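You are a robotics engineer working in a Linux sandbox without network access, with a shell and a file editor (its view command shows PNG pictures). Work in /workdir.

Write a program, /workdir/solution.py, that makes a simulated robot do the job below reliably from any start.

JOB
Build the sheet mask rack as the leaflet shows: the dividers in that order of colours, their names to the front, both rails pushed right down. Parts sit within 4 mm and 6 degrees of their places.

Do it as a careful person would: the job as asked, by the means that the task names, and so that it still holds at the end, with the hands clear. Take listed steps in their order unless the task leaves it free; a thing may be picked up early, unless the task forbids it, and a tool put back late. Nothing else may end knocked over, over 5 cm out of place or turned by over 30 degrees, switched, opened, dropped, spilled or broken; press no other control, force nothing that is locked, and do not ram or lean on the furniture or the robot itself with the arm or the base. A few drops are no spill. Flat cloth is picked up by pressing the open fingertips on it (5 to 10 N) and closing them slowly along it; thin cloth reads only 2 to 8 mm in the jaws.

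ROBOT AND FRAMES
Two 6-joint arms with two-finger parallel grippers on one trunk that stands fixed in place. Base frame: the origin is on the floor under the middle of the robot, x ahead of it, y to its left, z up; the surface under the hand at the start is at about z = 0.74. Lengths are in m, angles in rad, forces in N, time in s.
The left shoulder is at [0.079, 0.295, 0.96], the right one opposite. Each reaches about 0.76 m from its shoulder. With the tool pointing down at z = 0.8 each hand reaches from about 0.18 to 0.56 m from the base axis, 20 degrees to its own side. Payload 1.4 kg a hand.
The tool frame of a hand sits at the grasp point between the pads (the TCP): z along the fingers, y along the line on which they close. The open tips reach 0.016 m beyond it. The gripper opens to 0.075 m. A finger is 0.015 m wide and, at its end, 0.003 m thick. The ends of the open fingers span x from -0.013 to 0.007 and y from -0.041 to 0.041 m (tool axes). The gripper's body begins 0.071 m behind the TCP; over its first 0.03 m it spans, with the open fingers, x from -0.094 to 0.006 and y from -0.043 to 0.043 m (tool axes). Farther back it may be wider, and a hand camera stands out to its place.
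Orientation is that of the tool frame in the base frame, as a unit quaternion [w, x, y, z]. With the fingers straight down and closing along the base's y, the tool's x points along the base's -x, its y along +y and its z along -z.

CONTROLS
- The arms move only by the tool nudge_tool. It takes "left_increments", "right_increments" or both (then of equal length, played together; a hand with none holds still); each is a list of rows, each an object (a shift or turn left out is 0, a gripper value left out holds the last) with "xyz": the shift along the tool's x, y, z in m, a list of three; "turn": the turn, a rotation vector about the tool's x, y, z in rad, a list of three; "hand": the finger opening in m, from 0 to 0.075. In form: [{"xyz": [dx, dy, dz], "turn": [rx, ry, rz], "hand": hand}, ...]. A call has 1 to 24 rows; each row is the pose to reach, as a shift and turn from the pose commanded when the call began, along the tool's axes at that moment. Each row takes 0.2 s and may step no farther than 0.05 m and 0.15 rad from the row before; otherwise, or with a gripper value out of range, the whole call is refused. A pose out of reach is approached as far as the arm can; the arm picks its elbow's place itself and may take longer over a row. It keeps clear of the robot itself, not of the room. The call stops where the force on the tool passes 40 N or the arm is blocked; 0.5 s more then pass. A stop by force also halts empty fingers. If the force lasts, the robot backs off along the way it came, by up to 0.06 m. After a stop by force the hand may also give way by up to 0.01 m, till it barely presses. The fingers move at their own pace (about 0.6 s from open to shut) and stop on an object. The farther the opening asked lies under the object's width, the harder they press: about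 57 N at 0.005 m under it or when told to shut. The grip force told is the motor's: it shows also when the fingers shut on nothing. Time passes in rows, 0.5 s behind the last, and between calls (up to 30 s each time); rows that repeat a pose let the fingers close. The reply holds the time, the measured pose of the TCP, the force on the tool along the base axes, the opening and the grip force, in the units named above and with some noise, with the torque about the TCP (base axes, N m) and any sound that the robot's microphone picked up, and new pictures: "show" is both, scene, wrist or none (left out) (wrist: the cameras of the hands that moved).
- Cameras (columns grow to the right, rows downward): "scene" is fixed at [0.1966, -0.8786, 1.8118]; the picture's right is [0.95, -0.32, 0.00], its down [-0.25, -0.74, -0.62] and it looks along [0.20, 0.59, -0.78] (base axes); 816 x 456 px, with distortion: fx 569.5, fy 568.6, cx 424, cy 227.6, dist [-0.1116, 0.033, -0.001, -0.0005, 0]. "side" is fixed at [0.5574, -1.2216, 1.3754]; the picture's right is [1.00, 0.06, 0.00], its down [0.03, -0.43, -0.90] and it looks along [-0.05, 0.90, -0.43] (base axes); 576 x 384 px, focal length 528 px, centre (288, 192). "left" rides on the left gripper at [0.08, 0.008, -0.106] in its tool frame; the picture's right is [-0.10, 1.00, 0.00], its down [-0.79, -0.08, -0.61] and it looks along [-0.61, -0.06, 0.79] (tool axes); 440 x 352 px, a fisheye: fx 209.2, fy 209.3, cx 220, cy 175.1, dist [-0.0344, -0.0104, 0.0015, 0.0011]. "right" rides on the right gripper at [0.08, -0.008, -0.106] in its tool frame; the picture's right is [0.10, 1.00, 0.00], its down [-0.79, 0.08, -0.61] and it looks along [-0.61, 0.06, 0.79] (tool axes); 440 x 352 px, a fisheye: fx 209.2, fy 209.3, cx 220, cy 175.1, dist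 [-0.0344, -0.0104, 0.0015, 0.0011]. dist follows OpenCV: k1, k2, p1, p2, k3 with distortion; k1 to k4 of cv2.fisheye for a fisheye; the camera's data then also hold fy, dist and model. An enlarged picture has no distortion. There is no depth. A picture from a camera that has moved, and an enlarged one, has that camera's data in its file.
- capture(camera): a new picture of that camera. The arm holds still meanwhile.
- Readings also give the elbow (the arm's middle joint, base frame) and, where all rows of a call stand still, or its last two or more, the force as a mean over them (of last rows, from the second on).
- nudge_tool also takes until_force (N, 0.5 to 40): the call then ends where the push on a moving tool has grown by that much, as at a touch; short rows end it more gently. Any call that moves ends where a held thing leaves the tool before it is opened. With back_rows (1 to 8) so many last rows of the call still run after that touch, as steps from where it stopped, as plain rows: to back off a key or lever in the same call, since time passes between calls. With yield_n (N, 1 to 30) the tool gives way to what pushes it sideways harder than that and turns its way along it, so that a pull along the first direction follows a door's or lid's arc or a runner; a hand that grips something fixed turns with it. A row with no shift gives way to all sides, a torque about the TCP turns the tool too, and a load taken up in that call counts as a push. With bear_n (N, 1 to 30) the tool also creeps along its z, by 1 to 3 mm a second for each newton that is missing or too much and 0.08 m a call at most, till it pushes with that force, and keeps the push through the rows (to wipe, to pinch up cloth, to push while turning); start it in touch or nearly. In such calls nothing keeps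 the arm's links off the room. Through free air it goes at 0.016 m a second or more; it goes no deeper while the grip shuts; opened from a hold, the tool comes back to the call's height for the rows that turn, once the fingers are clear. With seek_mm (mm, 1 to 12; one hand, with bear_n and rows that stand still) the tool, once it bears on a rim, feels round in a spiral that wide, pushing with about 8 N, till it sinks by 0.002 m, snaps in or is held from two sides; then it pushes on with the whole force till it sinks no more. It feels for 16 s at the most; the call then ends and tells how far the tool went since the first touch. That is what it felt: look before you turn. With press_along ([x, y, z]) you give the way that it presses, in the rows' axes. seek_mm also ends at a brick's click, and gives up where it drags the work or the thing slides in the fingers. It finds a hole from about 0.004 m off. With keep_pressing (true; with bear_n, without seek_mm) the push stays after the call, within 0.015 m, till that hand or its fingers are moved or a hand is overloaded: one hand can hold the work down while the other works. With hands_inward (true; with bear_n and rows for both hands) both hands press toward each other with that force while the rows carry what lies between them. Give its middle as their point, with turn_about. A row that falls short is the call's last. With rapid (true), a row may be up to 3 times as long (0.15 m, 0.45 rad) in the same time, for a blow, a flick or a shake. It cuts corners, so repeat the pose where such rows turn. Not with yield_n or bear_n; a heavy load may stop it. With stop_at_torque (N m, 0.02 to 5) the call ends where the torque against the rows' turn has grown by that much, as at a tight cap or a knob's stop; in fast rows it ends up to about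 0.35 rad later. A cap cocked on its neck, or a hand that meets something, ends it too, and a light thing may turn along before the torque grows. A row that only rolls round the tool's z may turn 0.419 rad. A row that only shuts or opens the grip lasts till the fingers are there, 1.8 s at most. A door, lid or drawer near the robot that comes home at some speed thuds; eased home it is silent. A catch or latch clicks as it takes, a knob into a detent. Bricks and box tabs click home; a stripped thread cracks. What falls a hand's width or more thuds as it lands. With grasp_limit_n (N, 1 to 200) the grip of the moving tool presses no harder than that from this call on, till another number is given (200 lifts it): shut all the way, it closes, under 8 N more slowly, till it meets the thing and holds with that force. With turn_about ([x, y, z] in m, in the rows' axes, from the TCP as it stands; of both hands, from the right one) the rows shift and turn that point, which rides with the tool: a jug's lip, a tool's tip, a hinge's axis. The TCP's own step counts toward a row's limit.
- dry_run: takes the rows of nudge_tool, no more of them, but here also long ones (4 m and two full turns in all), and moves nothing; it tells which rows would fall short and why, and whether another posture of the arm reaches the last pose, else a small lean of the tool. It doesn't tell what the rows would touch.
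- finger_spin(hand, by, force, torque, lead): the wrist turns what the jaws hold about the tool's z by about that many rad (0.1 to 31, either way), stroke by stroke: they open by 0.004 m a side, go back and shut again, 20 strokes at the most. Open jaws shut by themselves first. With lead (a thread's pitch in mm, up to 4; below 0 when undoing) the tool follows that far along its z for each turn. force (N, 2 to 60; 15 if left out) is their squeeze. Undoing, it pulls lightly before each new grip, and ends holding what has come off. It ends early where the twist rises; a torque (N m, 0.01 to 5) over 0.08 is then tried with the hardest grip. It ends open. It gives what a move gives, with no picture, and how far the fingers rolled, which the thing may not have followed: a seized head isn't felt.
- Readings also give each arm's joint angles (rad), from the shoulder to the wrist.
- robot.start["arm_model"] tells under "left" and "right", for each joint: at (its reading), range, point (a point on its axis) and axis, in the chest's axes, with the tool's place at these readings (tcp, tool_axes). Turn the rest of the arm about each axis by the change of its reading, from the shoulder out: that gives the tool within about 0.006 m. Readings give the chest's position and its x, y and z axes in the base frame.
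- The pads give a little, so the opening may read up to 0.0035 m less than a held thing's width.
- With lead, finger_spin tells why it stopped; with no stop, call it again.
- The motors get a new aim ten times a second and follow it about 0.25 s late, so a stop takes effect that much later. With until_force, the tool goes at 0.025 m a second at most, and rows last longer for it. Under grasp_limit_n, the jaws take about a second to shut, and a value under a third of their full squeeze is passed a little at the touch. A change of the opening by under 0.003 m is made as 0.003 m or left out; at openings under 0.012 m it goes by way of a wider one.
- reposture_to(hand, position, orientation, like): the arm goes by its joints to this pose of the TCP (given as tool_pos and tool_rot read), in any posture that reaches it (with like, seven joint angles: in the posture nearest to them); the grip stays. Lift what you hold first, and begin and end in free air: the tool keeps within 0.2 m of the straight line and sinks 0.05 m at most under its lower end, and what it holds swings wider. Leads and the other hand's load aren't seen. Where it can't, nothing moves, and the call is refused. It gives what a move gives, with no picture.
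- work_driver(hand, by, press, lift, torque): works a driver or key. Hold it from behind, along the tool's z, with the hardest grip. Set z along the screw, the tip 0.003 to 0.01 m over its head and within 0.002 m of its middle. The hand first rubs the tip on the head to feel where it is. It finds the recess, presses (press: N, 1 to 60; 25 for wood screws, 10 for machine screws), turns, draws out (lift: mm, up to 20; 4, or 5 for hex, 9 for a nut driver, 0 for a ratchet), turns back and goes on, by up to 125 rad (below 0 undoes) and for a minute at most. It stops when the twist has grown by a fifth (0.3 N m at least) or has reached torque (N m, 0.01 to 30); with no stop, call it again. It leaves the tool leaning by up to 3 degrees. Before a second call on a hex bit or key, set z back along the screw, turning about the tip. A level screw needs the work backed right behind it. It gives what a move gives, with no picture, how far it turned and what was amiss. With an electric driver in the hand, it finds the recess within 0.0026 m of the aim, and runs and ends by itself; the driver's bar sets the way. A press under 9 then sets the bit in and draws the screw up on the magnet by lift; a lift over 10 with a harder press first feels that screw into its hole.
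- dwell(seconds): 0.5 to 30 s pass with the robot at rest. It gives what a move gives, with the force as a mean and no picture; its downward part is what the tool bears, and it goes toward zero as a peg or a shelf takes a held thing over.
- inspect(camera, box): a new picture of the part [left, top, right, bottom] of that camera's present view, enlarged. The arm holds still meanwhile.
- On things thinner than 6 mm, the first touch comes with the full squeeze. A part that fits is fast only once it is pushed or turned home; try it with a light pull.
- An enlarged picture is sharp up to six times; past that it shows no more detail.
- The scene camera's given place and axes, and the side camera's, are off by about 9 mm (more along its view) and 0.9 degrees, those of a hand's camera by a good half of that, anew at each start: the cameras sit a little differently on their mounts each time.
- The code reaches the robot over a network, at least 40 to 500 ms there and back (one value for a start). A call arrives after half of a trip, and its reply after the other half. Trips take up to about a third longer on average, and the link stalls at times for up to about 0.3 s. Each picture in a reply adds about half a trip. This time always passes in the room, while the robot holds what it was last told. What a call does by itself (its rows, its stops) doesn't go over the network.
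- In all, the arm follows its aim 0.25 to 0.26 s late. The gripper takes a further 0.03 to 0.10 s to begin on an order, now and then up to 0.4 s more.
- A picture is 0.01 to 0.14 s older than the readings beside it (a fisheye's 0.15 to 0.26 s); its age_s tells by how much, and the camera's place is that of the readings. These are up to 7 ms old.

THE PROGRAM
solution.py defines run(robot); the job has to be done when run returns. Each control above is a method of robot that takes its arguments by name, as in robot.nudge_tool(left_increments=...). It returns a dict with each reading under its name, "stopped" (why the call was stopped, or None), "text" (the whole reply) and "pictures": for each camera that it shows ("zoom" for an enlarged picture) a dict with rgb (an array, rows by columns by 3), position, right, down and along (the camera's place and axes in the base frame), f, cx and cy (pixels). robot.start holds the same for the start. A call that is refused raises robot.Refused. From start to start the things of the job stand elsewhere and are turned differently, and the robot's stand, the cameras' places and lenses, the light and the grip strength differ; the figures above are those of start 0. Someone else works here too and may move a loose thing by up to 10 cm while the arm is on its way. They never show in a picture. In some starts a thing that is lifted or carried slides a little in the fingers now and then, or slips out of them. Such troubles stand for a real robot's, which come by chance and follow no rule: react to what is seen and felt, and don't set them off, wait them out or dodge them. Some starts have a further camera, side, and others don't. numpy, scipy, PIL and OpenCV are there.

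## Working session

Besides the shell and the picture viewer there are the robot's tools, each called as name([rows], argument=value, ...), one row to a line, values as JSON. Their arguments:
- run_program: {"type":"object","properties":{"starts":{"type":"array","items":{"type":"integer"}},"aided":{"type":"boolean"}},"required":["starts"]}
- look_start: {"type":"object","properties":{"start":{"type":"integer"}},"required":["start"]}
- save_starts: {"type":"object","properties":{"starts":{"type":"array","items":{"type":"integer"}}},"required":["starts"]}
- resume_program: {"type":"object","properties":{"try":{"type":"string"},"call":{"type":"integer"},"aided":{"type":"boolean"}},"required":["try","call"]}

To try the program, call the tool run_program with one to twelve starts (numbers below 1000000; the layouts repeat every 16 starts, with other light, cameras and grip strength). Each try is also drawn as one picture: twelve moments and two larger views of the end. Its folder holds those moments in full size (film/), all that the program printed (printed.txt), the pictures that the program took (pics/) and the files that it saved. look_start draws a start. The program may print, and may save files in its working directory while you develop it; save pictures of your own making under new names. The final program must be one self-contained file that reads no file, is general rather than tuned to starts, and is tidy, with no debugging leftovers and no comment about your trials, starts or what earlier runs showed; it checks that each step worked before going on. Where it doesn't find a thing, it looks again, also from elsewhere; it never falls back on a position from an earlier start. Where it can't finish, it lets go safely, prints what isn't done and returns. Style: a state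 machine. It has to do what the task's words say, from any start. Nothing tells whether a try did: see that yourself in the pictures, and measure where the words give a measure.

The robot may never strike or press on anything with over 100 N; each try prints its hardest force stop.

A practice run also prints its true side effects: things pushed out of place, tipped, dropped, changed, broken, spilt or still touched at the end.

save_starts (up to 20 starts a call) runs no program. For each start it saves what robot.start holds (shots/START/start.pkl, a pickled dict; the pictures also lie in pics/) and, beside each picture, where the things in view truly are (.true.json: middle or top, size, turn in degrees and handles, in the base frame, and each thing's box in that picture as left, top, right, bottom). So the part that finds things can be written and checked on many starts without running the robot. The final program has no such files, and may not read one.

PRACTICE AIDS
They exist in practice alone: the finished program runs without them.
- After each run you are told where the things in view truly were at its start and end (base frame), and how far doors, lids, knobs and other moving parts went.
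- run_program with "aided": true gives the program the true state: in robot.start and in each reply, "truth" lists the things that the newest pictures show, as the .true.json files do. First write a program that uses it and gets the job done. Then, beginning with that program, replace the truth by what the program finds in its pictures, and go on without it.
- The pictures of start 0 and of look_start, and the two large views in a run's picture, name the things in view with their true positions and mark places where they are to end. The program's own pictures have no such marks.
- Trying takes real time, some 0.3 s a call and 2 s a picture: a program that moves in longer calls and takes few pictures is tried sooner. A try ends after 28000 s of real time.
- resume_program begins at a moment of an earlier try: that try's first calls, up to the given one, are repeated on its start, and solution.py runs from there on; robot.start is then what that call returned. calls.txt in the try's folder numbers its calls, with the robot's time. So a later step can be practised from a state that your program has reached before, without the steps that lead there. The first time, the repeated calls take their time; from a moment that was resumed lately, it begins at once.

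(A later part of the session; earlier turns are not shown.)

```bash
cd /workdir && sed -i '/^DEBUG=1$/d; /if DEBUG: print/d' src/e_cell.py && grep -n DEBUG -r src; cat src/g_job.py | sed -n 1,340p
```

```text
# ----------------------------------------------------------------------------------- the job

RAIL_TILT = 14
PLATE_CAUGHT, RAIL_CAUGHT = 8 * MM, 13 * MM
LEANING, NEARLY_UPRIGHT = 2 * MM, 1.5 * MM
PULLS = np.array([0, 12, 24, 35, 55, 75, 100]) * MM
MOST_OUT_OF_PLACE = 43 * MM
MOST_STEPS, MOST_NUDGES = 90, 5
ROUND_ABOUT = (0, 0), (-0.09, 0), (-0.03, 0.12), (-0.03, -0.12), (0.08, 0)


class Job:
    """The state machine: each state is a method that returns the next state."""

    def __init__(self, robot):
        self.cell, self.failures = Cell(robot), (Setback, robot.Refused, ValueError)
        self.part = self.arm = self.watcher = self.grasp = self.handover = self.berth = self.way = None
        self.pulls, self.lost_at, self.steps = {}, {}, Counter()
        self.tries = self.nudges = self.spare = 0

    def run(self):
        state = self.survey
        while state:
            self.steps[self.part] += 1
            if self.steps[self.part] > MOST_STEPS:
                state = self.finish
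            try:
                state = state()
            except self.failures as setback:
                print(f"{state.__name__}: {setback}")
                self.steps[self.part] += 5
                state = {OutOfReach: self.reconsider, LoadUnseen: self.regain}.get(type(setback), self.recover)

    # Moves and looks that several states share.

    @property
    def touch(self):
        """The force that counts as a touch; it grows with each setback, lest it is only friction."""
        return 10 + 3 * min(self.cell.setbacks + self.tries, 6)

    @property
    def for_good(self):
        """Whether the part at hand is bound for its own seat."""
        return np.allclose(self.berth, self.part.seat)

    @staticmethod
    def check(arm, stopped=None):
        if arm.load and not arm.feels(arm.load):
            raise Setback(f"the {arm.load.name} has slipped out")
        if stopped:
            raise Setback(f"the {arm.side} arm was stopped: {stopped}")

    def move(self, arm, *poses, **options):
        self.check(arm, arm.move(*poses, **options))

    def try_travel(self, arm, *goals):
        """Goes to the first of the goals to which there is a free way. Returns whether there was one."""
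        other = self.cell.other(arm)
        for attempt, goal in enumerate(goals[:3] * 2):
            if attempt == len(goals[:3]) and not other.load:
                self.park(other)
            poses = route(self.cell, arm, goal)
            if poses is not None:
                self.move(arm, *poses)
                return True
        return False

    def travel(self, arm, *goals):
        if not self.try_travel(arm, *goals):
            raise Setback(f"the {arm.side} arm has no free way")

    def park(self, arm):
        goal = tool_pose([0.31, arm.sign * 0.36, 0.98], np.pi, 0)
        poses = route(self.cell, arm, goal) if np.abs(goal - arm.pose).max() > 0.03 else None
        if poses is not None:
            self.move(arm, *poses)
        if arm is self.watcher:
            self.watcher = None

    def make_room(self, arm, poses):
        """Sends the other arm away if it stands near these poses."""
        other = self.cell.other(arm)
        ignore = [body for body in self.cell.bodies() if not body.rides_on(other.hand)]
        if clearance(self.cell, arm, poses, ignore=ignore, table=False).min() < 0.8 * FAR:
            self.park(other)

    def find(self, arm, stand, pinned=False):
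        """Looks down on a stand from one place after another, asking a little less of the fit each time."""
        cell = self.cell
        for attempt, shift in enumerate(ROUND_ABOUT[:1] * 2 + ROUND_ABOUT[1:] + ROUND_ABOUT[:1]):
            goal, least = overview(arm, stand.pose[:2, 3] + shift), 0.92 - 0.025 * attempt
            self.make_room(arm, [goal])
            self.travel(arm, goal)
            if not arm.calibrated:
                cell.calibrate(arm)
            if arm.lessons and stand in cell.stands and self.find_again(arm, stand, least - 0.05):
                return
            if cell.locate(arm, stand, least, pinned):
                return
        cell.forget(stand)
        raise Setback(f"the {stand.name} is not to be seen")

    def find_again(self, arm, stand, least):
        """Whether the stand is where it was, perhaps partly under a part that has been dropped."""
        if self.cell.look([arm], stand, least=least):
            return True
        place = self.lost_at.get(self.part)
        if place is None or self.part.known or stand is not self.cell.stand_near(place):
            return False
        self.cell.find_loose(arm, self.part, stand, place)
        return self.part.known and self.cell.look([arm], stand, least=least)

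    def lose(self, part):
        self.lost_at[part], part.known = transform(part.pose, part.shape.face.mean(0))[:2], False

    def look(self, arms, body, unrest=1.0):
        """Looks at a stand or a part in it. A loose part can be its own landmark; for a plate that is best."""
        stand, part = body.parent or body, self.part
        shown = [part] if part and part.known and part.parent in (stand, *(arm.hand for arm in arms)) else []
        marks = [(stand, unrest), (stand, 3 * unrest)]
        if body is part and (part.fallen or part.grounded):
            marks.insert(2 * part.is_rail, (part, 1.5))
        views = next(filter(None, (self.cell.look(arms, mark, shown, size) for mark, size in marks)), None)
        if views is None:
            raise Setback(f"the {stand.name} is not where it was")
        if shown and not part.known:
            self.lose(part)
            raise Setback(f"the {part.name} is not where it was")
        return views

    def look_at_rack(self):
        return self.look([arm for arm in (self.watcher, self.arm) if arm], self.cell.base)

    def sees_part(self, views):
        return self.cell.share(views, [self.part]) > 0.72

    def look_from(self, arm, stand, points, side, rank=0):
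        """Takes the camera to where it sees the points from that side of the stand, and looks."""
        self.park(self.cell.other(arm))
        poses = vantage(self.cell, arm, transform(stand.pose, points), stand.pose[:3, :3] @ side)
        self.travel(arm, *(poses[rank:] or poses))
        return self.look([arm], stand)

    def face_load(self, holder):
        """Takes the other hand's camera to where it sees a face of what this hand holds."""
        part, watcher = holder.load, self.cell.other(holder)
        side = part.pose[:3, 0] * np.sign(part.pose[:2, 0] @ (watcher.kinematics.column - part.pose[:2, 3]))
        self.travel(watcher, *vantage(self.cell, watcher, transform(part.pose, part.shape.face), side))

    def sight_load(self, holder):
        if not self.cell.look_at_load(holder):
            raise LoadUnseen(f"the {self.part.name} is not seen in the hand")

    def reach_for(self, arm, body, grip, opening):
        """Takes the fingers to a grip on a stand or on a part in it, with looks on the way."""
        back = body.shape.backed_off(grip[None])[0]
        near = shifted(grip, unit(back[:3, 3] - grip[:3, 3]) * 12 * MM)

        def entry():
            """Clear of the body and, as far as the arm reaches, over its top even if it leans."""
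            pose = body.rest_pose @ back
            poses = [shifted(pose, share * (transform(body.pose, back[:3, 3]) - pose[:3, 3])) for share in (1, 0.5, 0)]
            return poses[np.argmax(np.minimum(arm.solve(poses)[1], 4 * MM))]

        self.make_room(arm, [body.rest_pose @ grip, entry()])
        arm.grip(opening)
        self.travel(arm, stand_off(self.cell, arm, entry()))
        self.look([arm], body)
        if arm.solve([entry(), body.rest_pose @ grip])[1].min() < 2 * MM:
            raise OutOfReach(f"the {arm.side} arm does not reach the {body.name} this way")
        self.travel(arm, entry())
        self.look([arm], body)
        self.move(arm, entry(), body.rest_pose @ near, pace=10 * MM, rest=3, until_force=self.touch + 2)
        self.look([arm], body)
        self.check(arm, arm.home_in(body.rest_pose @ near, spread(0.8, 0.8)))
        self.move(arm, body.rest_pose @ grip, pace=5 * MM, rest=3, until_force=self.touch + 2)

    def let_go(self, arm, part):
        """Opens the fingers as far as there is room, and draws them off the part."""
        arm.load, grip = None, invert(part.pose) @ arm.pose
        roomy = [opening for opening in part.narrow + np.array([4, 8]) * MM
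                 if clearance(self.cell, arm, [arm.pose], opening, ignore=[part])[0] > 3 * MM]
        arm.grip(part.opening_for(grip) if by_edges(grip) else max(roomy, default=part.narrow))
        self.move(arm, part.pose @ part.shape.backed_off(invert(part.pose) @ arm.pose[None])[0], pace=10 * MM)

    def best_grip(self, body, grips, merits, opening, leeway=0.0):
        """The hand and the grip that suit a body best where it is."""
        rated = {arm: merits(arm) + rate(self.cell, arm, body, body.rest_pose, grips, opening, leeway, self.spare)
                 for arm in self.cell.arms.values()}
        arm = max(rated, key=lambda arm: rated[arm].max())
        if rated[arm].max() == -np.inf:
            raise Setback(f"neither hand can get at the {body.name}")
        return arm, grips[rated[arm].argmax()]

    def slide(self, stand, distance):
        """Hooks a finger into a stand's front and slides it that far to the back (or to the front)."""
        cell = self.cell
        opening, tilt = (0, 25 * DEG) if distance > 0 else (24.3 * MM, 0)
        hands = frame(-EX * (opening / 2 + 1.8 * MM)) @ fingertip_poses(lattice([0], [0], [0], [-90, 90], [-30, -15, 0, 15, 30]))
        hooks = np.vstack([frame(tip, -EY * tilt) @ hands for tip in stand.shape.HOOKS[int(distance > 0)]])
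        end = stand.pose @ frame(EX * (distance + np.sign(distance) * 20 * MM))
        arm, hook = self.best_grip(stand, hooks, lambda arm: rate(cell, arm, stand, end, hooks, opening, 30 * MM)
                                   - np.abs(hooks[:, 1, 2]) - hooks[:, 0, 3] / (20 * MM), opening)
        self.reach_for(arm, stand, hook, opening)
        start, play, lag = stand.pose, np.sign(distance) * (2 if stand is cell.base else 5) * MM, 0.0
        goal = start @ frame(EX * (distance + play)) @ hook
        for _ in range(3):
            self.move(arm, goal, pace=4 * MM)
            behind = start[:3, 0] @ (goal[:3, 3] - arm.pose[:3, 3])
            lag += behind
            if abs(behind) < 3 * MM:
                break
        stand.local = start @ frame(EX * (distance - behind))
        self.move(arm, shifted(arm.pose, -lag * start[:3, 0]), pace=8 * MM)
        self.move(arm, stand.pose @ hook @ BACK_OFF, pace=10 * MM)
        try:
            self.look([arm], stand, unrest=2)
        finally:
            stand.drawn += transform(invert(stand.pose), start[:3, 3])[0]

    def berths(self):
        """Where on the base the part at hand may go: its seat, and for a plate the free front groove."""
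        part, front = self.part, self.cell.plates[-1].seat
        return [part.seat] + [front] * (not part.is_rail and (part.fallen or part.parent is not self.cell.base))

    def releases(self, berth):
        """The poses in which the part at hand can be let go there."""
        base, part = self.cell.base.pose, self.part
        if part.is_rail:
            return [base @ part.lowered([0, 0, 5], RAIL_TILT, turn) for turn in (0, np.pi)]
        return [base @ berth]

    def rate_setting(self, arm, grips, berth, leeway=0.0):
        return np.array([rate(self.cell, arm, self.part, pose, grips, self.part.narrow, leeway)
                         for pose in self.releases(berth)])

    def rate_rescue(self, giver):
        """How well each grip of the other hand leads on for a fallen part: to the base, back again or perhaps to a tray."""
        (grips, holds), taker, seat = grips_for(self.part), self.cell.other(giver), self.part.seat
        own, staged, back = (self.rate_setting(arm, grips, berth, LEEWAY / 2).max(0)
                             for arm, berth in ((taker, seat), (taker, self.berths()[-1]), (giver, seat)))
        onward, firm = np.maximum(staged - REGRIP_COST, -2 * REGRIP_COST), best_few(holds, 120)
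        onward[firm] = np.maximum(onward[firm], passing_on(grips[firm], grips, holds + back) - HANDOVER_COST)
        return holds + np.maximum(own, onward)

    def tray_place(self):
        """A tray and a free place in it where the hand can stand the part that it holds, if there is one."""
        cell, part, grip = self.cell, self.part, invert(self.part.local)
        if part.is_rail:
            places = [(tray, RAIL_IN_TRAY @ frame(turn=EZ * turn))
                      for tray in cell.trays.values() if not cell.riders(tray) for turn in (0, np.pi)]
        else:
            places = [(tray, slot) for tray in cell.trays.values() for slot in cell.free_slots(tray, tray.shape.used)]
        merits = [rate(cell, self.arm, part, tray.pose @ place, grip[None], part.narrow, LEEWAY)[0] for tray, place in places]
        return None if by_edges(grip) or max(merits, default=-np.inf) == -np.inf else places[np.argmax(merits)]

    def way_in(self):
        """The poses of the part from just above its seat to home, and the point that leads.

        A plate dips one corner into the groove, leans it against the groove's end and then levels out.
        A rail, tilted to keep the fingers off the plates, combs their ears into line, moves in against
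        their shoulders and slides down these into the notches.
        """
        base, part = self.cell.base.pose, self.part
        if part.is_rail:
            sways = self.cell.sways() / MM
            aim = (sways.min() + sways.max()) / 2 + (0, 1.2, -1.2, 0)[self.tries]
            shifts = (aim, 6, 25), (aim, 6, 17), (aim / 2, 6, 13.5), (0, -4.5, 11.5), (0, -4, 6), (0, -1, 1)
            return [base @ part.lowered(shift, RAIL_TILT, self.way * np.pi) for shift in shifts], np.eye(4)
        corner, slide = frame(EY * self.way * part.shape.high[1]), 5 + 2.5 * self.tries
        return [base @ self.berth @ corner @ frame([0, self.way * y * MM, z * MM], -EX * self.way * tilt * DEG) @ invert(corner)
                for y, z, tilt in ((-3, 19, 4), (-3, 10, 4), (slide, 9, 4), (slide - 1, 6, 0.5), (0.5, -4, 0))], corner

    def stray_plate(self):
        """The plate to stand upright next, if the rack leans or its plates lean both ways."""
        cell, sways = self.cell, self.cell.sways()
        fewest = min(np.flatnonzero(sways > LEANING), np.flatnonzero(sways < -LEANING), key=len)
        if self.nudges >= MOST_NUDGES:
            return None
        if self.part is None:
            return cell.plates[-1] if abs(np.median(sways)) > NEARLY_UPRIGHT else None
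        return cell.plates[fewest[-1]] if len(fewest) and not any(rail.placed for rail in cell.rails.values()) else None

    # The states.

    def survey(self):
        """Each free hand finds the base and its own tray, and what is in them."""
        cell = self.cell
        for count, arm in enumerate(arm for arm in cell.arms.values() if not arm.load):
            tray, rail = cell.trays[arm.side], cell.rails[arm.side]
            arm.grip(WIDE_OPEN)
            self.find(arm, cell.base, pinned=count > 0)
            self.find(arm, tray)
            cell.take_stock(arm, tray)
            if not rail.known:
                cell.find_loose(arm, rail, tray, (tray.pose @ RAIL_IN_TRAY)[:2, 3])
            self.park(arm)
        return self.carry if self.arm and self.arm.load else self.next_part

    def next_part(self):
        cell = self.cell
        part = next((part for part in cell.parts if not part.placed), None)
        if part is not self.part:
            cell.setbacks = self.nudges = self.spare = 0
        self.part, self.watcher, self.tries = part, None, 0
        if part is None:
            return self.tidy_up
        if not part.known:
            return self.search
        if part.fallen:
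            return self.retrieve
        if part.is_rail and not part.grounded:
            return self.press
        return self.straighten if part.is_rail and self.stray_plate() else self.plan

    def search(self):
        """Looks for a missing part from several places: where it was lost, then in and round the trays and the base."""
        cell, part = self.cell, self.part
        visits = [(rank, self.lost_at[part]) for rank in range(len(ROUND_ABOUT)) if part in self.lost_at]
        visits += [(rank, stand.pose[:2, 3]) for rank in range(len(ROUND_ABOUT)) for stand in cell.stands[::-1]]
        for rank, place in visits:
            stand, arm = cell.stand_near(place), cell.arms["left" if place[1] > 0 else "right"]
            self.park(cell.other(arm))
            self.travel(arm, overview(arm, place + ROUND_ABOUT[rank]))
            cell.look([arm], stand)
            cell.find_loose(arm, part, stand, place + np.divide(ROUND_ABOUT[rank], 2))
            if not part.known and (stand is cell.base or not part.is_rail):
                views = self.look_from(arm, stand, lattice(stand.shape.SLOTS, [-60 * MM, 60 * MM], [90 * MM]), -EX, 6 * rank)
                if part.is_rail:
                    cell.gap_under(views, part, part.seat)
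                else:
                    cell.take_stock(arm, stand)
                if not part.known:
                    cell.find_loose(arm, part, stand, place)
            if part.known:
                return self.next_part
        for tray in cell.trays.values():
            cell.forget(tray)
```

```bash
cd /workdir && cat src/g_job.py | sed -n 341,700p
```

```text
        raise Setback(f"the {part.name} is not to be seen")

    def retrieve(self):
        """Chooses a grip on a fallen part such that the other hand can take it over, drawing its stand nearer if need be."""
        cell, part, stand = self.cell, self.part, self.part.parent
        takings = {arm: self.rate_rescue(arm) for arm in cell.arms.values()}
        on_stand = stand.distance(np.r_[transform(part.pose, part.shape.face.mean(0))[:2], TABLE]) < 0
        for pull in PULLS[::2] if on_stand else PULLS[:1]:
            with stand.imagined_at(stand.local @ frame(-EX * pull)):
                choice = choose_rescue(cell, part, takings, self.spare)
            if choice:
                (self.arm, self.grasp), self.pulls = choice, {stand: pull + 5 * MM}
                return self.draw_nearer if pull else self.pick
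        raise Setback(f"neither hand can get at the fallen {part.name}")

    def plan(self):
        """Chooses the hand and the grip for the pick, and what has to be drawn nearer first."""
        cell, part = self.cell, self.part
        stands, (grips, holds) = (part.parent, cell.base), grips_for(part)
        leeway = LEEWAY * min(cell.setbacks, 3) / 4

        def nearer(stand, pull):
            return stand.imagined_at(stand.local @ frame(-EX * pull))

        @cache
        def picking(arm, pull):
            with nearer(part.parent, pull):
                return holds + rate(cell, arm, part, part.rest_pose, grips, part.wide, spare=self.spare)

        @cache
        def setting(arm, pull):
            with nearer(cell.base, pull):
                return [holds + self.rate_setting(arm, grips, berth, leeway).max(0) for berth in self.berths()]

        def trouble(pulls):
            return sum(20 * MM + pull + 0.1 * (stand.drawn + pull + 5 * MM > MOST_OUT_OF_PLACE)
                       for stand, pull in zip(stands, pulls) if pull)

        for pulls in sorted(itertools.product(PULLS, PULLS), key=trouble):
            if part.parent is cell.base and pulls[0] != pulls[1]:
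                continue
            choice = choose_grasp(cell, part, {arm: picking(arm, pulls[0]) for arm in cell.arms.values()},
                                  *({arm: setting(arm, pulls[1])[i] for arm in cell.arms.values()} for i in (0, -1)))
            if choice:
                self.arm, self.grasp = choice
                self.pulls = {stand: pull + 5 * MM for stand, pull in zip(stands, pulls) if pull}
                return self.draw_nearer if self.pulls else self.pick
        raise Setback(f"neither hand can bring the {part.name} to its place")

    def draw_nearer(self):
        for stand, pull in self.pulls.items():
            self.slide(stand, -pull)
        return self.next_part

    def pick(self):
        arm, part = self.arm, self.part
        self.reach_for(arm, part, self.grasp, part.opening_for(self.grasp))
        part.local = invert(part.parent.pose) @ part.rest_pose
        if not arm.take(part):
            self.lose(part)
            raise Setback(f"the fingers missed the {part.name}")
        self.move(arm, shifted(arm.pose, EZ * 30 * MM), pace=8 * MM)
        return self.carry

    def carry(self):
        """Decides how the part gets to its seat: straight, by the other hand, by the front groove or by a tray."""
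        cell, part, arm = self.cell, self.part, self.arm
        grip, (grips, holds) = invert(part.local), grips_for(part)
        for self.berth in () if by_edges(grip) else self.berths():
            if self.rate_setting(arm, grip[None], self.berth, LEEWAY).max() > -np.inf:
                return self.approach
            taking = holds + self.rate_setting(cell.other(arm), grips, self.berth, LEEWAY / 2).max(0)
            self.handover = choose_handover(cell, part, arm, grip, taking) or choose_handover(cell, part, arm, grip, taking, True)
            if self.handover:
                return self.hand_over
        if self.tray_place():
            return self.put_back
        self.handover = choose_handover(cell, part, arm, grip, self.rate_rescue(arm), any_way=True)
        if not self.handover:
            raise Setback(f"the {arm.side} hand cannot pass the {part.name} on")
        return self.hand_over

    def hand_over(self):
        cell, part, giver = self.cell, self.part, self.arm
        taker, (take, place) = cell.other(giver), self.handover
        back = part.shape.backed_off(take[None])[0]
        self.make_room(giver, [place @ invert(part.local)])
        self.travel(giver, place @ invert(part.local))
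        taker.grip(part.wide)
        self.face_load(giver)
        self.sight_load(giver)
        if hand_gaps(invert(part.local)[None], take[None]) < HANDS_APART / 2:
            return self.carry
        self.travel(taker, part.pose @ back)
        self.sight_load(giver)
        self.move(taker, part.pose @ back, part.pose @ take, pace=12 * MM)
        self.sight_load(giver)
        self.check(taker, taker.home_in(part.pose @ take, spread(1, 1)))
        if not taker.take(part):
            raise Setback(f"the fingers missed the {part.name}")
        self.arm = taker
        self.let_go(giver, part)
        return self.carry

    def put_back(self):
        """Stands the part in a tray, to grip it anew or to be rid of it."""
        part, arm, (tray, place) = self.part, self.arm, self.tray_place()

        def above(height):
            return shifted(tray.pose @ place @ invert(part.local), EZ * height * MM)

        self.make_room(arm, [above(0)])
        self.travel(arm, above(50))
        for height in (28, 22):
            self.look([arm], tray)
            self.check(arm, arm.home_in(above(height), spread(0.7, 0.5)))
        arm.move(above(-6), pace=2.5 * MM, until_force=self.touch)
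        if arm.pose[2, 3] > above(9)[2, 3]:
            raise Setback(f"the {part.name} does not go into the {tray.name}")
        part.parent, part.local = tray, place
        self.let_go(arm, part)
        return self.next_part

    def approach(self):
        """Brings the part near its seat and, if there is room, the other hand's camera to where it sees both."""
        cell, part, arm = self.cell, self.part, self.arm
        watcher, grip = cell.other(arm), invert(part.local)
        turn = int(self.rate_setting(arm, grip[None], self.berth, LEEWAY).argmax())
        self.way = turn if part.is_rail else 1 if transform(grip, EZ * -30 * MM)[1] > 0 else -1
        goal = self.releases(self.berth)[turn] @ grip
        waiting = [shifted(goal, cell.base.pose[:3, :3] @ shift) for shift in part.waiting]
        self.make_room(arm, [goal, *waiting])
        self.travel(arm, *waiting)
        side = cell.base.pose[:3, :3] @ [-1, np.sign(part.seat[1, 3]), 0]
        visits = [arm.pose, goal @ BACK_OFF]
        with arm.hand.imagined_at(shifted(goal, EZ * 18 * MM)):
            poses = vantage(cell, watcher, transform(part.pose, part.shape.face), side, visits, cell.base)
        self.watcher, self.tries = watcher if self.try_travel(watcher, *poses[:2], *poses[9:10]) else None, 0
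        return self.align

    def align(self):
        part, arm = self.part, self.arm
        tolerance = spread([1.3, 0.7, 2] if part.is_rail else [0.8, 1.3, 2], [1, 1.2, 0.6])
        for _ in range(6):
            if not self.sees_part(self.look_at_rack()):
                raise LoadUnseen(f"the {part.name} is not seen in the hand")
            if self.rate_setting(arm, invert(part.local)[None], self.berth, 1.5 * LEEWAY).max() == -np.inf:
                return self.carry
            (hover, *_), lead = self.way_in()
            miss = np.abs(difference(hover @ lead, part.pose @ lead))
            if (miss < tolerance).all():
                break
            if miss[3:].max() > 15 * DEG:
                return self.approach
            self.check(arm, arm.home_in(hover @ invert(part.local), spread(0.7, 0.5)))
            if arm.fell_short:
                raise Setback(f"the {arm.side} arm does not reach the {part.name}'s place")
        return self.insert

    def insert(self):
        """Lowers the part along its way in; a plate that sticks on the last stretch gets a second push.

        A plate is far enough in once the groove holds both its ends; a rail, once it has caught all
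        the ears and lies over the notches.
        """
        base, part, arm = self.cell.base, self.part, self.arm
        start = invert(base.pose) @ arm.pose
        for first in (1, -2):
            arm.move(*(self.way_in()[0][first:] @ invert(part.local)), pace=2.5 * MM, until_force=self.touch)
            self.check(arm)
            seen = self.sees_part(self.look_at_rack())
            gap = part.height_above(base.pose @ self.berth) if seen else np.inf
            if part.is_rail or not 2 * MM < gap < 12 * MM:
                break
        outward = abs(transform(invert(base.pose) @ part.pose, EZ * RAIL_TEETH)[1]) - abs(part.seat[1, 3])
        caught = gap < part.play or gap < RAIL_CAUGHT and outward < 1 * MM if part.is_rail else gap < PLATE_CAUGHT
        if caught and gap > -5 * MM:
            return self.release
        self.move(arm, shifted(arm.pose, EZ * 8 * MM), base.pose @ start, pace=4 * MM)
        self.tries += 1
        if self.tries <= 3:
            return self.align
        if not self.tray_place():
            raise Setback(f"the {part.name} does not go in")
        self.cell.setbacks += 1
        return self.put_back

    def release(self):
        """Lets go. A seated plate is tipped to the back of its play, so that all stand alike for the rails."""
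        base, part, arm = self.cell.base, self.part, self.arm
        part.attach(base)
        if not part.is_rail and self.for_good:
            arm.load = None
            arm.grip(part.narrow)
            push = arm.width / 2 - part.shape.high[0] + MOST_SWAY * (arm.pose[2, 3] - part.pose[2, 3])
            self.move(arm, shifted(arm.pose, push * base.pose[:3, 0]), pace=3 * MM, rest=2)
        self.let_go(arm, part)
        self.tries = 0
        return self.press if part.is_rail else self.verify

    def press(self):
        """Pushes a rail right down with the closed fingertips."""
        cell, part = self.cell, self.part
        part.local, self.berth = shifted(part.seat, EX * np.median(cell.sways())), part.seat
        grips, holds = grips_for(part)
        spots = part.lowered([0, 1, 12 + 9], 5) @ grips
        arm, spot = self.best_grip(cell.base, spots, lambda arm: holds + 3 * (arm is self.arm), 0, LEEWAY)
        self.arm, self.watcher = arm, self.watcher if arm is self.arm else None
        self.reach_for(arm, cell.base, spot, 0)
        arm.move(shifted(cell.base.pose @ spot, -EZ * (12 + self.touch) * MM), pace=2.5 * MM, until_force=self.touch)
        self.move(arm, cell.base.pose @ spot, cell.base.pose @ spot @ BACK_OFF, pace=10 * MM)
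        return self.verify

    def verify(self):
        """Checks that the part has gone home. One that has not is pressed harder or set anew."""
        part = self.part
        self.arm.grip(part.wide)
        gap = self.cell.gap_under(self.look_at_rack(), part, self.berth)
        part.placed = gap < part.play and self.for_good
        self.tries += 1
        if gap < part.play:
            return self.next_part
        if part.is_rail and part.known:
            return self.press if self.tries < 3 else self.plan
        raise Setback(f"the {part.name} has not gone home")

    def straighten(self):
        """Stands a leaning plate upright with a slow, light pinch; rails take the others along."""
        cell, plate = self.cell, self.stray_plate()
        self.nudges += 1
        grips, holds = grips_for(plate)
        arm, grip = self.best_grip(plate, grips, lambda arm: grips[:, 2, 3] / (20 * MM) + np.minimum(holds, 0.5), plate.wide, LEEWAY)
        self.reach_for(arm, plate, grip, plate.wide)
        arm.grip(0, force=3)
        plate.local = upright(plate.local)
        self.let_go(arm, plate)
        self.look([arm], cell.base)
        return self.next_part

    def reconsider(self):
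        """Plans anew, with more reach to spare."""
        self.spare += 8 * MM
        return self.next_part

    def regain(self):
        """Finds a part that has slid far in the fingers, before it is carried anywhere."""
        cell, holder = self.cell, self.arm
        watcher = cell.other(holder)
        if clearance(cell, watcher, [watcher.pose])[0] < 25 * MM:
            self.move(watcher, watcher.pose @ BACK_OFF, pace=8 * MM)
        if clearance(cell, holder, [holder.pose])[0] < FAR:
            self.move(holder, shifted(holder.pose, EZ * 30 * MM), pace=8 * MM)
        for _ in range(3):
            cell.setbacks += 1
            self.face_load(holder)
            if cell.look_at_load(holder):
                return self.carry
        raise Setback(f"the {self.part.name} is not to be seen in the hand")

    def recover(self):
        """Draws both hands back and surveys the table anew."""
        self.cell.setbacks += 1
        self.tries = self.spare = 0
        for arm in self.cell.arms.values():
            if arm.load and not arm.feels(arm.load):
                self.lose(arm.load)
                arm.load = None
                arm.grip(min(arm.width + 8 * MM, WIDE_OPEN))
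            if not arm.load and self.part:
                arm.grip(max(arm.width, self.part.narrow + 8 * MM))
            if clearance(self.cell, arm, [arm.pose])[0] < 25 * MM:
                arm.move(shifted(arm.pose, EZ * 35 * MM) if arm.load else arm.pose @ BACK_OFF, pace=8 * MM)
        for arm in self.cell.arms.values():
            self.park(arm)
        return self.survey

    def tidy_up(self):
        """Puts back what was drawn far, and stands the rack upright."""
        for stand in self.cell.stands:
            if stand.drawn > MOST_OUT_OF_PLACE and self.cell.setbacks < 4:
                self.slide(stand, stand.drawn - MOST_OUT_OF_PLACE / 2)
        return self.straighten if self.stray_plate() else self.look_over

    def look_over(self):
        """Checks from both sides that the rails are right down and that the rack is upright."""
        cell = self.cell
        for side, rail in cell.rails.items():
            arm = cell.arms[side]
            views = self.look_from(arm, cell.base, transform(rail.seat, rail.shape.face), [-0.5, arm.sign, 0])
            rail.placed, rail.known = cell.gap_under(views, rail, rail.seat) < rail.play, True
        return self.finish if all(part.placed for part in cell.parts) and not self.stray_plate() else self.next_part

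    def finish(self):
        """Puts down what is still held, takes the hands away and tells what is not done."""
        cell = self.cell
        with suppress(*self.failures):
            if self.arm and self.arm.load and self.tray_place():
                self.put_back()
        for arm in cell.arms.values():
            with suppress(*self.failures):
                if arm.load:
                    self.park(arm)
                    arm.move(shifted(arm.pose, -EZ * 0.22), pace=5 * MM, until_force=8)
                    self.let_go(arm, arm.load)
                self.park(arm)
        missing = [part.name for part in cell.parts if not part.placed]
        if missing:
            print("Not in place:", ", ".join(missing))
        elif abs(np.median(cell.sways())) > LEANING:
            print("The rack is built, but it still leans.")
        else:
            print("The rack is built.")


def run(robot):
    Job(robot).run()
```

```bash
cd /workdir && cat build.sh drysum.sh; ./build.sh dev; (timeout 560 python3 regress.py 038_start104 > v/reg104.txt 2>&1 &) ; timeout 560 ./drysum.sh 4 9 13 2>&1 | tail -40; tail -30 v/reg104.txt
```

```text
#!/bin/bash
# build.sh final | build.sh dev [stop_after] [resume_run call [state]]
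cd /workdir
cat src/*.py > solution.py
if [ "$1" = dev ]; then
  cat dev/wrap.py >> solution.py
  echo "_STOP_AFTER = '$2'" >> solution.py
  if [ -n "$3" ]; then echo "_RESUME = ('/workdir/runs/$3', $4, ${5:+'$5'})" >> solution.py; else echo "_RESUME = None" >> solution.py; fi
  [ -n "$EXTRA" ] && cat $EXTRA >> solution.py
fi
python3 -m py_compile solution.py && wc -l solution.py
#!/bin/bash
cd /workdir; python3 dry.py >/dev/null
a=("$@"); h=$(( (${#a[@]}+1)/2 ))
(OMP_NUM_THREADS=1 OPENBLAS_NUM_THREADS=1 python3 dry.py ${a[@]:0:$h} > /tmp/d1.txt 2>&1 & sleep 1; OMP_NUM_THREADS=1 OPENBLAS_NUM_THREADS=1 python3 dry.py ${a[@]:$h} > /tmp/d2.txt 2>&1; wait)
cat /tmp/d1.txt /tmp/d2.txt | grep -E "===|PICK|ALIGN|HAND_OVER|DRAW|FINISH|STRAIGHT|^[a-zA-Z_ ]+:|!!|Error" | awk '/===/{printf "\n%s ",$3;next} /PICK/{printf "| %s%s %s>",substr($5,1,3),substr($6,1,1),substr($7,1,1);next} /HAND_OVER/{printf "x";next} /ALIGN/{printf "%s ",substr($7,1,1);next} /DRAW/{$1=$2=$3=$4=$5=$6=$7="";printf "%s",$0;next} /STRAIGHT/{printf " S ";next} /FINISH/{printf " %s %s",$2,$3;next} {printf " ** %s",$0}' | tr -s ' '; echo
2628 solution.py

4 {'right tray': 29}| bacp r>r | bacp r>r | olid l>xr | cucd r>r | blud l>xr | pomd r>r | hond l>l | alod r>r S | lefr r>r | rigr r>r S t666 cpu67
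9 {'right tray': 17}| bacp r>r | bacp r>r | olid l>xr | cucd r>r | blud l>xr | pomd r>r | hond l>l | alod r>r S | lefr l>l | rigr r>r S t663 cpu133
13 | bacp r>r | olid l>xr | cucd r>r | blud l>l | pomd r>r | hond l>l | alod r>r S | lefr r>r | rigr r>r S t587 cpu62
```

```bash
cd /workdir && sleep 120; cat v/reg104.txt | tail -30; cat regress.py; pgrep -af regress
```

```text
"""python3 regress.py RUN [from to]: replays every look with the present code; prints weak or wrong ones"""
import sys,rp,time
from rp import *
R=Replay(sys.argv[1]);lo,hi=(int(sys.argv[2]),int(sys.argv[3])) if len(sys.argv)>2 else (0,1e9)
errs=[];t0=time.time();cnt=0;sh=[]
for a in R.log['snaps']:
    if a[1] not in('cell.look','cell.look_at_load') or not lo<=a[0]<=hi: continue
    R.at(a[0]+1,True);c=R.cell;p=R.job.part;L={x.load:x.load.local for x in c.arms.values() if x.load}
    name,res,views=R.relook(a[0]+1);n=R.n;cnt+=1;msg=''
    bad=not res
    for b,l in L.items():
        d=difference(l,b.local)/spread(1,1);s=support(views,c.bodies(),[b])[1];msg+=' load %.0f/%.0f s%.2f'%(np.linalg.norm(d[:3]),np.linalg.norm(d[3:]),s)
        bad|=np.abs(d).max()>5 or s<.78
    if name=='cell.look':
        stand=rp._dev._objects(R.job)[a[2][0][1][1]]
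        for v in views:
            s=support([v],c.bodies(),c.fixtures(stand));msg+=' [%s %.0f %.2f]'%(v.camera.name[0],*s);bad|=s[1]<.8;sh.append(s[1])
        T=[t for k in range(a[0]+1,n+1) for t in R.log['calls'][k][2].get('truth') or []]
        B=[t for t in T if t['name']=='grooved base'];P=[t for t in T if p and(t['name']==p.name or p.is_rail and 'rail' in t['name'])]
        if B and P and stand is c.base and p.known and (p.parent is c.base or p in L and len(views)>1):
            tb=frame([*B[0]['centre'][:2],B[0]['centre'][2]-.0115],EZ*np.radians(B[0]['yaw']+90))
            m=transform(invert(c.base.pose)@p.pose,(p.shape.low+p.shape.high)/2)
            e=min((m-transform(invert(tb),t['centre']) for t in P),key=np.linalg.norm)/MM
            errs.append(e);msg+=' err %s'%e.round(1);bad|=np.abs(e).max()>3
    if bad: print(n,name[5:],'ok' if res else 'FAIL',p and p.name[:9],msg,flush=True)
errs=np.array(errs);print(cnt,'looks %.1fs each; mean share %.3f;'%((time.time()-t0)/cnt,np.mean(sh)),len(errs),'median',np.median(errs,0).round(1),'p90',np.percentile(np.abs(errs),90,axis=0).round(1))
15523 timeout 560 python3 regress.py 038_start104
```

```bash
cd /workdir && cat dev/wrap.py; sed -n 175,190p runs/038_start102/calls.txt; tail -20 runs/038_start102/trace.txt
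```

```text
# ======== development only ========
import pickle as _pk, time as _time, traceback as _tb, copy as _copy
np.set_printoptions(precision=2, suppress=True, linewidth=220)


def _objects(job):
    c = job.cell
    named = {"job": job, "cell": c, "base": c.base}
    for b in [*c.trays.values(), *c.parts]:
        named[b.name] = b
    for a in c.arms.values():
        named.update({a.side + " arm": a, a.hand.name: a.hand, a.camera.name: a.camera,
                      a.side + " motor": a.motor, a.side + " f0": a.fingers[0], a.side + " f1": a.fingers[1]})
    return named


def _snapshot(job):
    named = _objects(job); ids = {id(o): n for n, o in named.items()}
    def enc(v):
        if id(v) in ids: return ("@ref", ids[id(v)])
        if isinstance(v, Counter): return ("@counter", [(enc(k), x) for k, x in v.items()])
        if isinstance(v, list): return [enc(x) for x in v]
        if isinstance(v, set): return ("@set", [enc(x) for x in v])
        if isinstance(v, dict): return ("@dict", [(enc(k), enc(x)) for k, x in v.items()])
        if isinstance(v, tuple) and v and id(v[0]) in ids: return ("@tuple", [enc(x) for x in v])
        if isinstance(v, View) or callable(v): return None
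        return _copy.deepcopy(v)
    skip = {"robot", "shape", "kinematics", "lens", "seat", "wide", "narrow", "depth", "waiting", "Refused", "random", "failures", "platform"}
    snap = {n: {k: enc(v) for k, v in vars(o).items() if k not in skip and not callable(v)} for n, o in named.items()}
    for t in job.cell.trays.values():
        snap[t.name]["slots_seen_used"] = enc(set(t.shape.used))
    return snap


def _restore(job, snap):
    named = _objects(job)
    def dec(v):
        if isinstance(v, tuple) and len(v) == 2 and isinstance(v[0], str):
            if v[0] == "@ref": return named[v[1]]
            if v[0] == "@counter": return Counter({dec(k): x for k, x in v[1]})
            if v[0] == "@tuple": return tuple(dec(x) for x in v[1])
            if v[0] == "@set": return {dec(x) for x in v[1]}
            if v[0] == "@dict": return {dec(k): dec(x) for k, x in v[1]}
        if isinstance(v, list): return [dec(x) for x in v]
        return _copy.deepcopy(v)
    for n, d in snap.items():
        for k, v in d.items():
            if k != "touch" and not callable(getattr(named[n], k, None)): setattr(named[n], k, dec(v))
    for t in job.cell.trays.values():
        used = frozenset(vars(t).pop("slots_seen_used", ()))
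        if used != t.shape.used: t.shape = TrayShape(used)


def _strip(reply):
    r = dict(reply)
    if r.get("pictures"):
        r["pictures"] = {k: {a: b for a, b in p.items() if a != "rgb"} for k, p in r["pictures"].items()}
    return r


class _Recorder:
    def __init__(s, robot):
        s.real, s.start, s.Refused = robot, robot.start, robot.Refused
        s.log = {"start": _strip(robot.start), "calls": {}, "snaps": []}
        s.n, s.truth, s.t = 0, {}, 0
        s.note(robot.start)

    def note(s, r):
        t = r.get("truth")
        if t:
            s.truth = t
        s.t = r.get("t", s.t)

    def __getattr__(s, name):
        def call(**kw):
            r = getattr(s.real, name)(**kw)
            s.n += 1
            s.log["calls"][s.n] = (name, kw, _strip(r))
            s.note(r)
            far = [k for k in r if "out of reach" in k or "clear of" in k]
            if r["stopped"] or far or r.get("heard"):
                print("   call", s.n, "STOP" if r["stopped"] else "", (r["stopped"] or "")[:80], far and (far, r[far[0]]) or "", r.get("heard", ""))
            return r
        return call


def _draw(view, bodies, targets, s=2, gain=1.3):
    im = cv2.resize(np.clip(view.rgb[:, :, ::-1] * gain, 0, 255).astype(np.uint8), None, fx=s, fy=s, interpolation=cv2.INTER_CUBIC)
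    for t in targets:
        tr = Traces(view, t, bodies)
        if not len(tr.weight): continue
        o, st = tr.search(8); ok = agreement(o, st, np.zeros(len(o)), 1.0).max(1) / 0.25
        for p, k, g in zip(tr.pixels, tr.kind, ok):
            c = (0, 255, 0) if g > .6 else (0, 255, 255) if g > .3 else (0, 0, 255)
            if k == SEAM: c = (255, 255, 0) if g > .5 else (255, 0, 255)
            cv2.circle(im, tuple(np.round(((p + .5) * s - .5) * 16).astype(int)), 12, c, -1, cv2.LINE_AA, 4)
    return im


def _desc(g):
    return 'y%+.0f z%.0f h%+d l%+.0f' % (g[1, 3] * 1e3, g[2, 3] * 1e3, np.sign(g[1, 0]), np.degrees(np.arcsin(-g[2, 0])))


def _instrument(job, rec):
    """Snapshots and one line of print for every state and look."""
    cell = job.cell
    def wrap_state(name):
        inner = getattr(job, name)
        def state(*a, **k):
            rec.log["snaps"].append((rec.n, name, (), _snapshot(job)))
            if name == "next_part" and _STOP_AFTER and job.part and job.part.placed and job.part.name.startswith(_STOP_AFTER):
                return None
            if name == "recover" and (cell.setbacks > 3 or rec.n > 1100):
                print("dev: gave up"); return None
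            held = job.part and isinstance(getattr(job.part.parent, "shape", None), PalmShape)
            print("%3d t%.0f cpu%.0f %s %s %s %s" % (rec.n, rec.t, _time.process_time(), name.upper(), job.part.name if job.part else "", job.arm.side if job.arm else "",
                  _desc(invert(job.part.local)) if held else _desc(job.grasp) if name == "pick" else
                  {s.name: round(d / MM) for s, d in job.pulls.items()} if name == "draw_nearer" else ""), flush=True)
            return inner(*a, **k)
        state.__name__ = name
        setattr(job, name, state)
    for name in _STATES:
        if hasattr(job, name): wrap_state(name)
    def wrap_look(name):
        inner = getattr(cell, name)
        def look(*a, **k):
            names = {id(o): n for n, o in _objects(job).items()}
            enc = lambda v: [enc(x) for x in v] if isinstance(v, list) else ("@ref", names[id(v)]) if id(v) in names else v
            rec.log["snaps"].append((rec.n, "cell." + name, ([enc(x) for x in a], k), _snapshot(job)))
            before = {b: b.pose for b in [cell.base, *cell.trays.values(), *(x.hand for x in cell.arms.values())]}
            loads = {x.load: x.load.local for x in cell.arms.values() if x.load}
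            views, view = [], cell.view
            def spy(*b, **c):
                views.append(view(*b, **c)); return views[-1]
            cell.view = spy
            try: result = inner(*a, **k)
            finally: del cell.view
            msg = "      %d %s %s" % (rec.n, name, "ok" if result or name == "find_loose" and a[1].known else "-" if name == "take_stock" else "FAIL")
            for b, p in before.items():
                d = difference(p, b.pose)
                if np.abs(d).max() > 1e-6: msg += " %s %.1f/%.1f" % (b.name.replace("left ", "L").replace("right ", "R"), np.linalg.norm(d[:3]) / MM, np.linalg.norm(d[3:]) / DEG)
            for b, p in loads.items():
                d = difference(p, b.local); msg += " load %.1f/%.1f" % (np.linalg.norm(d[:3]) / MM, np.linalg.norm(d[3:]) / DEG)
            if name != "calibrate":
                targets = [b for b in cell.bodies() if not isinstance(b.shape, ROBOT)]
                for v in views[-2 if name == "look" else -1:]:
                    stand = [x for x in a if isinstance(x, Body)]
                    if name == 'find_loose': msg += ' at ' + str(a[1].pose[:3, 3] / MM) + ' up ' + str(a[1].pose[2, :3]); stand = [a[1]]
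                    if stand: msg += " [%s %.0f %.2f]" % (v.camera.name[0], *support([v], cell.bodies(), cell.fixtures(stand[0])))
                    for b in loads: msg += " (%.0f %.2f)" % support([v], cell.bodies(), [b])
            if job.part and job.part.known and name == "look" and a[1] is cell.base:
                msg += " off " + str(difference(cell.base.pose @ job.part.seat, job.part.pose) / spread(1, 1))
            if name == "look" and a[1] is cell.base and all(p.placed for p in cell.plates):
                msg += " sway " + " ".join("%.1f" % s for s in cell.sways() / MM)
            print(msg, flush=True)
            return result
        setattr(cell, name, look)
    for name in _LOOKS:
        if hasattr(cell, name): wrap_look(name)


_STATES = ("survey next_part plan pick carry hand_over approach align insert release press verify search draw_nearer recover regain "
           "tidy_up look_over straighten put_back retrieve finish").split()
_LOOKS = "calibrate locate take_stock look look_at_load find_loose".split()


def run(robot):
    rec = _Recorder(robot)
    if _RESUME:
        old = _pk.load(open(_RESUME[0] + "/log.pkl", "rb"))
        rec.start = old["start"]; rec.log["start"] = old["start"]; rec.n = _RESUME[1]
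        for k, p in rec.start["pictures"].items():
            if k in ("left", "right"): p["rgb"] = np.zeros((352, 440, 3), np.uint8)
    job = Job(rec)
    _instrument(job, rec)
    import sys as _sys
    out, _sys.stdout = _sys.stdout, open("trace.txt", "w")
    try:
        if _RESUME:
            n, name, _, snap = [s for s in old["snaps"] if s[0] == _RESUME[1] and not s[1].startswith("cell.")][0]
            _restore(job, snap)
            survey, first = job.survey, getattr(job, _RESUME[2] if len(_RESUME) > 2 else name)
            def once():
                job.survey = survey
                return first
            job.survey = once
        job.run()
    except Exception:
        print(_tb.format_exc())
    finally:
        rec.log["snaps"].append((rec.n, "end", (), _snapshot(job)))
        _pk.dump(rec.log, open("log.pkl", "wb"))
        _sys.stdout.close(); _sys.stdout = out
        import re as _re
        lines = open("trace.txt").read().splitlines()
        for l in [l for l in lines if not _re.match(r"\s*(\d+ (t\d|\w+ (ok|-))|call \d+ STOP stopped in row \d+ \(\w+ hand\): the force on the tool changed)", l)][-8:]: print(l[:130])
175 310.5 s inspect
176 314.1 s nudge_tool
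177 314.2 s inspect
178 318.4 s nudge_tool
179 318.5 s inspect
180 320.9 s nudge_tool
181 322.7 s nudge_tool
182 324.1 s nudge_tool
183 325.7 s nudge_tool
184 329.4 s nudge_tool
185 331.5 s nudge_tool
186 332.9 s nudge_tool
187 337.5 s nudge_tool
188 338.9 s nudge_tool
189 343.6 s nudge_tool
190 344.5 s nudge_tool
pick: the fingers missed the olive divider
615 t1175 cpu462 RECOVER olive divider right 
619 t1185 cpu463 SURVEY olive divider right 
      622 look ok base 0.8/0.3 Rhand 1.0/0.2 [r 605 0.94]
      624 look ok Rtray 2.2/0.0 Rhand 1.8/0.4 [r 520 0.98]
      625 take_stock - Rhand 0.4/0.1 [r 453 0.97]
      629 look ok base 2.6/0.3 Lhand 2.5/1.0 [l 558 0.92]
      631 look ok Ltray 1.2/0.3 Lhand 7.7/0.6 [l 405 0.92]
      632 take_stock - Lhand 1.5/0.4 [l 366 0.92]
633 t1215 cpu467 NEXT_PART olive divider right 
633 t1215 cpu467 SEARCH olive divider right 
      635 look ok Ltray 1.2/0.2 Lhand 1.4/1.0 [l 270 0.88]
      640 find_loose ok at [430.56  -2.35 808.51] up [ 0.24 -0.75  0.61] [l 89 0.81]
640 t1219 cpu475 NEXT_PART olive divider right 
640 t1219 cpu475 RETRIEVE olive divider right 
640 t1219 cpu477 PICK olive divider right y-30 z76 h+1 l-30
      643 look FAIL [r 60 0.20]
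      644 look FAIL [r 60 0.21]
pick: the olive divider is not where it was
dev: gave up
```

```bash
cd /workdir && grep -nE "^\s*(17[0-9]|18[0-9]|19[0-9]) " runs/038_start102/trace.txt | head -30; cat v/reg104.txt; ./build.sh dev "olive" 038_start102 184
```

```text
71:      171 look ok base 0.1/0.2 Rhand 0.7/0.1 Lhand 1.3/0.3 [l 286 0.95] [r 588 0.89] off [-0.34 -0.52  0.02 -0.    4.07 -0.03]
72:171 t301 cpu88 NEXT_PART back plate right 
73:171 t301 cpu88 PLAN olive divider right 
74:171 t301 cpu89 PICK olive divider left y+30 z56 h-1 l-30
75:      175 look ok Ltray 1.4/0.1 Lhand 4.0/0.8 [l 478 0.92]
76:      177 look ok Ltray 1.8/0.2 Lhand 1.8/0.7 [l 432 0.93]
77:      179 look ok Ltray 0.0/0.0 Lhand 2.8/0.7 [l 421 0.92]
78:183 t326 cpu93 CARRY olive divider left y+30 z56 h-1 l-30
79:183 t326 cpu93 HAND_OVER olive divider left y+30 z56 h-1 l-30
82:184 t329 cpu94 RECOVER olive divider left y+30 z56 h-1 l-30
83:190 t344 cpu94 SURVEY olive divider left y+30 z56 h-1 l-30
84:      193 look ok base 1.3/0.2 Rhand 1.5/0.5 [r 603 0.95]
85:      195 look ok Rtray 1.5/0.0 Rhand 1.9/0.5 [r 522 0.96]
86:      196 take_stock - Rhand 0.8/0.2 [r 468 0.96]
2628 solution.py
```

resume_program(try="038_start102", call=184, aided=true)

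```text
start 102: the program ran to its end; ended at 530 s after 118 calls; force stops 0; side effects: none; picture: runs/039_start102/film.png
truly, at the start (base frame, m): grooved base middle [0.499, -0.116, 0.751], turned -89.0 degrees; back plate middle [0.582, -0.396, 0.811], turned -100.0 degrees; olive divider middle [0.534, 0.156, 0.801], turned -101.0 degrees; cucumber divider middle [0.532, -0.387, 0.801], turned -100.0 degrees; blueberry divider middle [0.49, 0.165, 0.801], turned -101.0 degrees; pomegranate divider middle [0.446, -0.372, 0.795], turned -100.0 degrees; honey divider middle [0.58, 0.147, 0.795], turned -101.0 degrees; aloe divider middle [0.49, -0.38, 0.795], turned -100.0 degrees; notched rail middle [0.387, 0.185, 0.755], turned -11.0 degrees; notched rail middle [0.384, -0.362, 0.755], turned -10.0 degrees; left file tray middle [0.477, 0.167, 0.75], turned -101.0 degrees; right file tray middle [0.475, -0.377, 0.75], turned -100.0 degrees
truly, at the end (base frame, m): grooved base middle [0.484, -0.116, 0.751], turned -88.0 degrees; back plate middle [0.571, -0.114, 0.814], turned -88.0 degrees; olive divider middle [0.543, -0.115, 0.804], turned -88.0 degrees; cucumber divider middle [0.474, -0.375, 0.801], turned -99.0 degrees; blueberry divider middle [0.488, 0.165, 0.801], turned -101.0 degrees; pomegranate divider middle [0.387, -0.361, 0.795], turned -99.0 degrees; honey divider middle [0.585, 0.146, 0.795], turned -101.0 degrees; aloe divider middle [0.431, -0.369, 0.795], turned -99.0 degrees; notched rail middle [0.387, 0.185, 0.755], turned -11.0 degrees; notched rail middle [0.33, -0.352, 0.755], turned -9.0 degrees; right file tray middle [0.42, -0.367, 0.75], turned -99.0 degrees; left file tray middle [0.477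, 0.167, 0.75], turned -101.0 degrees; rack leaflet middle [0.801, 0.003, 0.873], turned -86.0 degrees; pink gift box right lid wing middle [0.627, -0.18, 0.401], turned to 0.0 degrees (shut 90.0, open 0.0)
truly, parts that move: pink gift box right back ear turns from 90 (shut) to 0 (open) degrees: 0 at the start, 0 to 0 on the way, 0 at the end; pink gift box right lid wing turns from 90 (shut) to 0 (open) degrees: 0 at the start, 0 to 0 on the way, 0 at the end; pink gift box right front ear turns from 90 (shut) to 0 (open) degrees: -0 at the start, -0 to -0 on the way, -0 at the end; pink gift box right side turns from 90 (shut) to 0 (open) degrees: 0 at the start, 0 to 0 on the way, 0 at the end
      204 look FAIL [l 411 0.69]
      222 find_loose FAIL at [583.68 152.77 744.  ] up [0. 0. 1.] [l 34 0.40]
      224 locate FAIL Ltray 11.5/0.2 [l 365 0.28]
      253 look FAIL [l 27 0.20]
      256 look FAIL [l 18 0.26]
      259 look FAIL [l 13 0.41]
```

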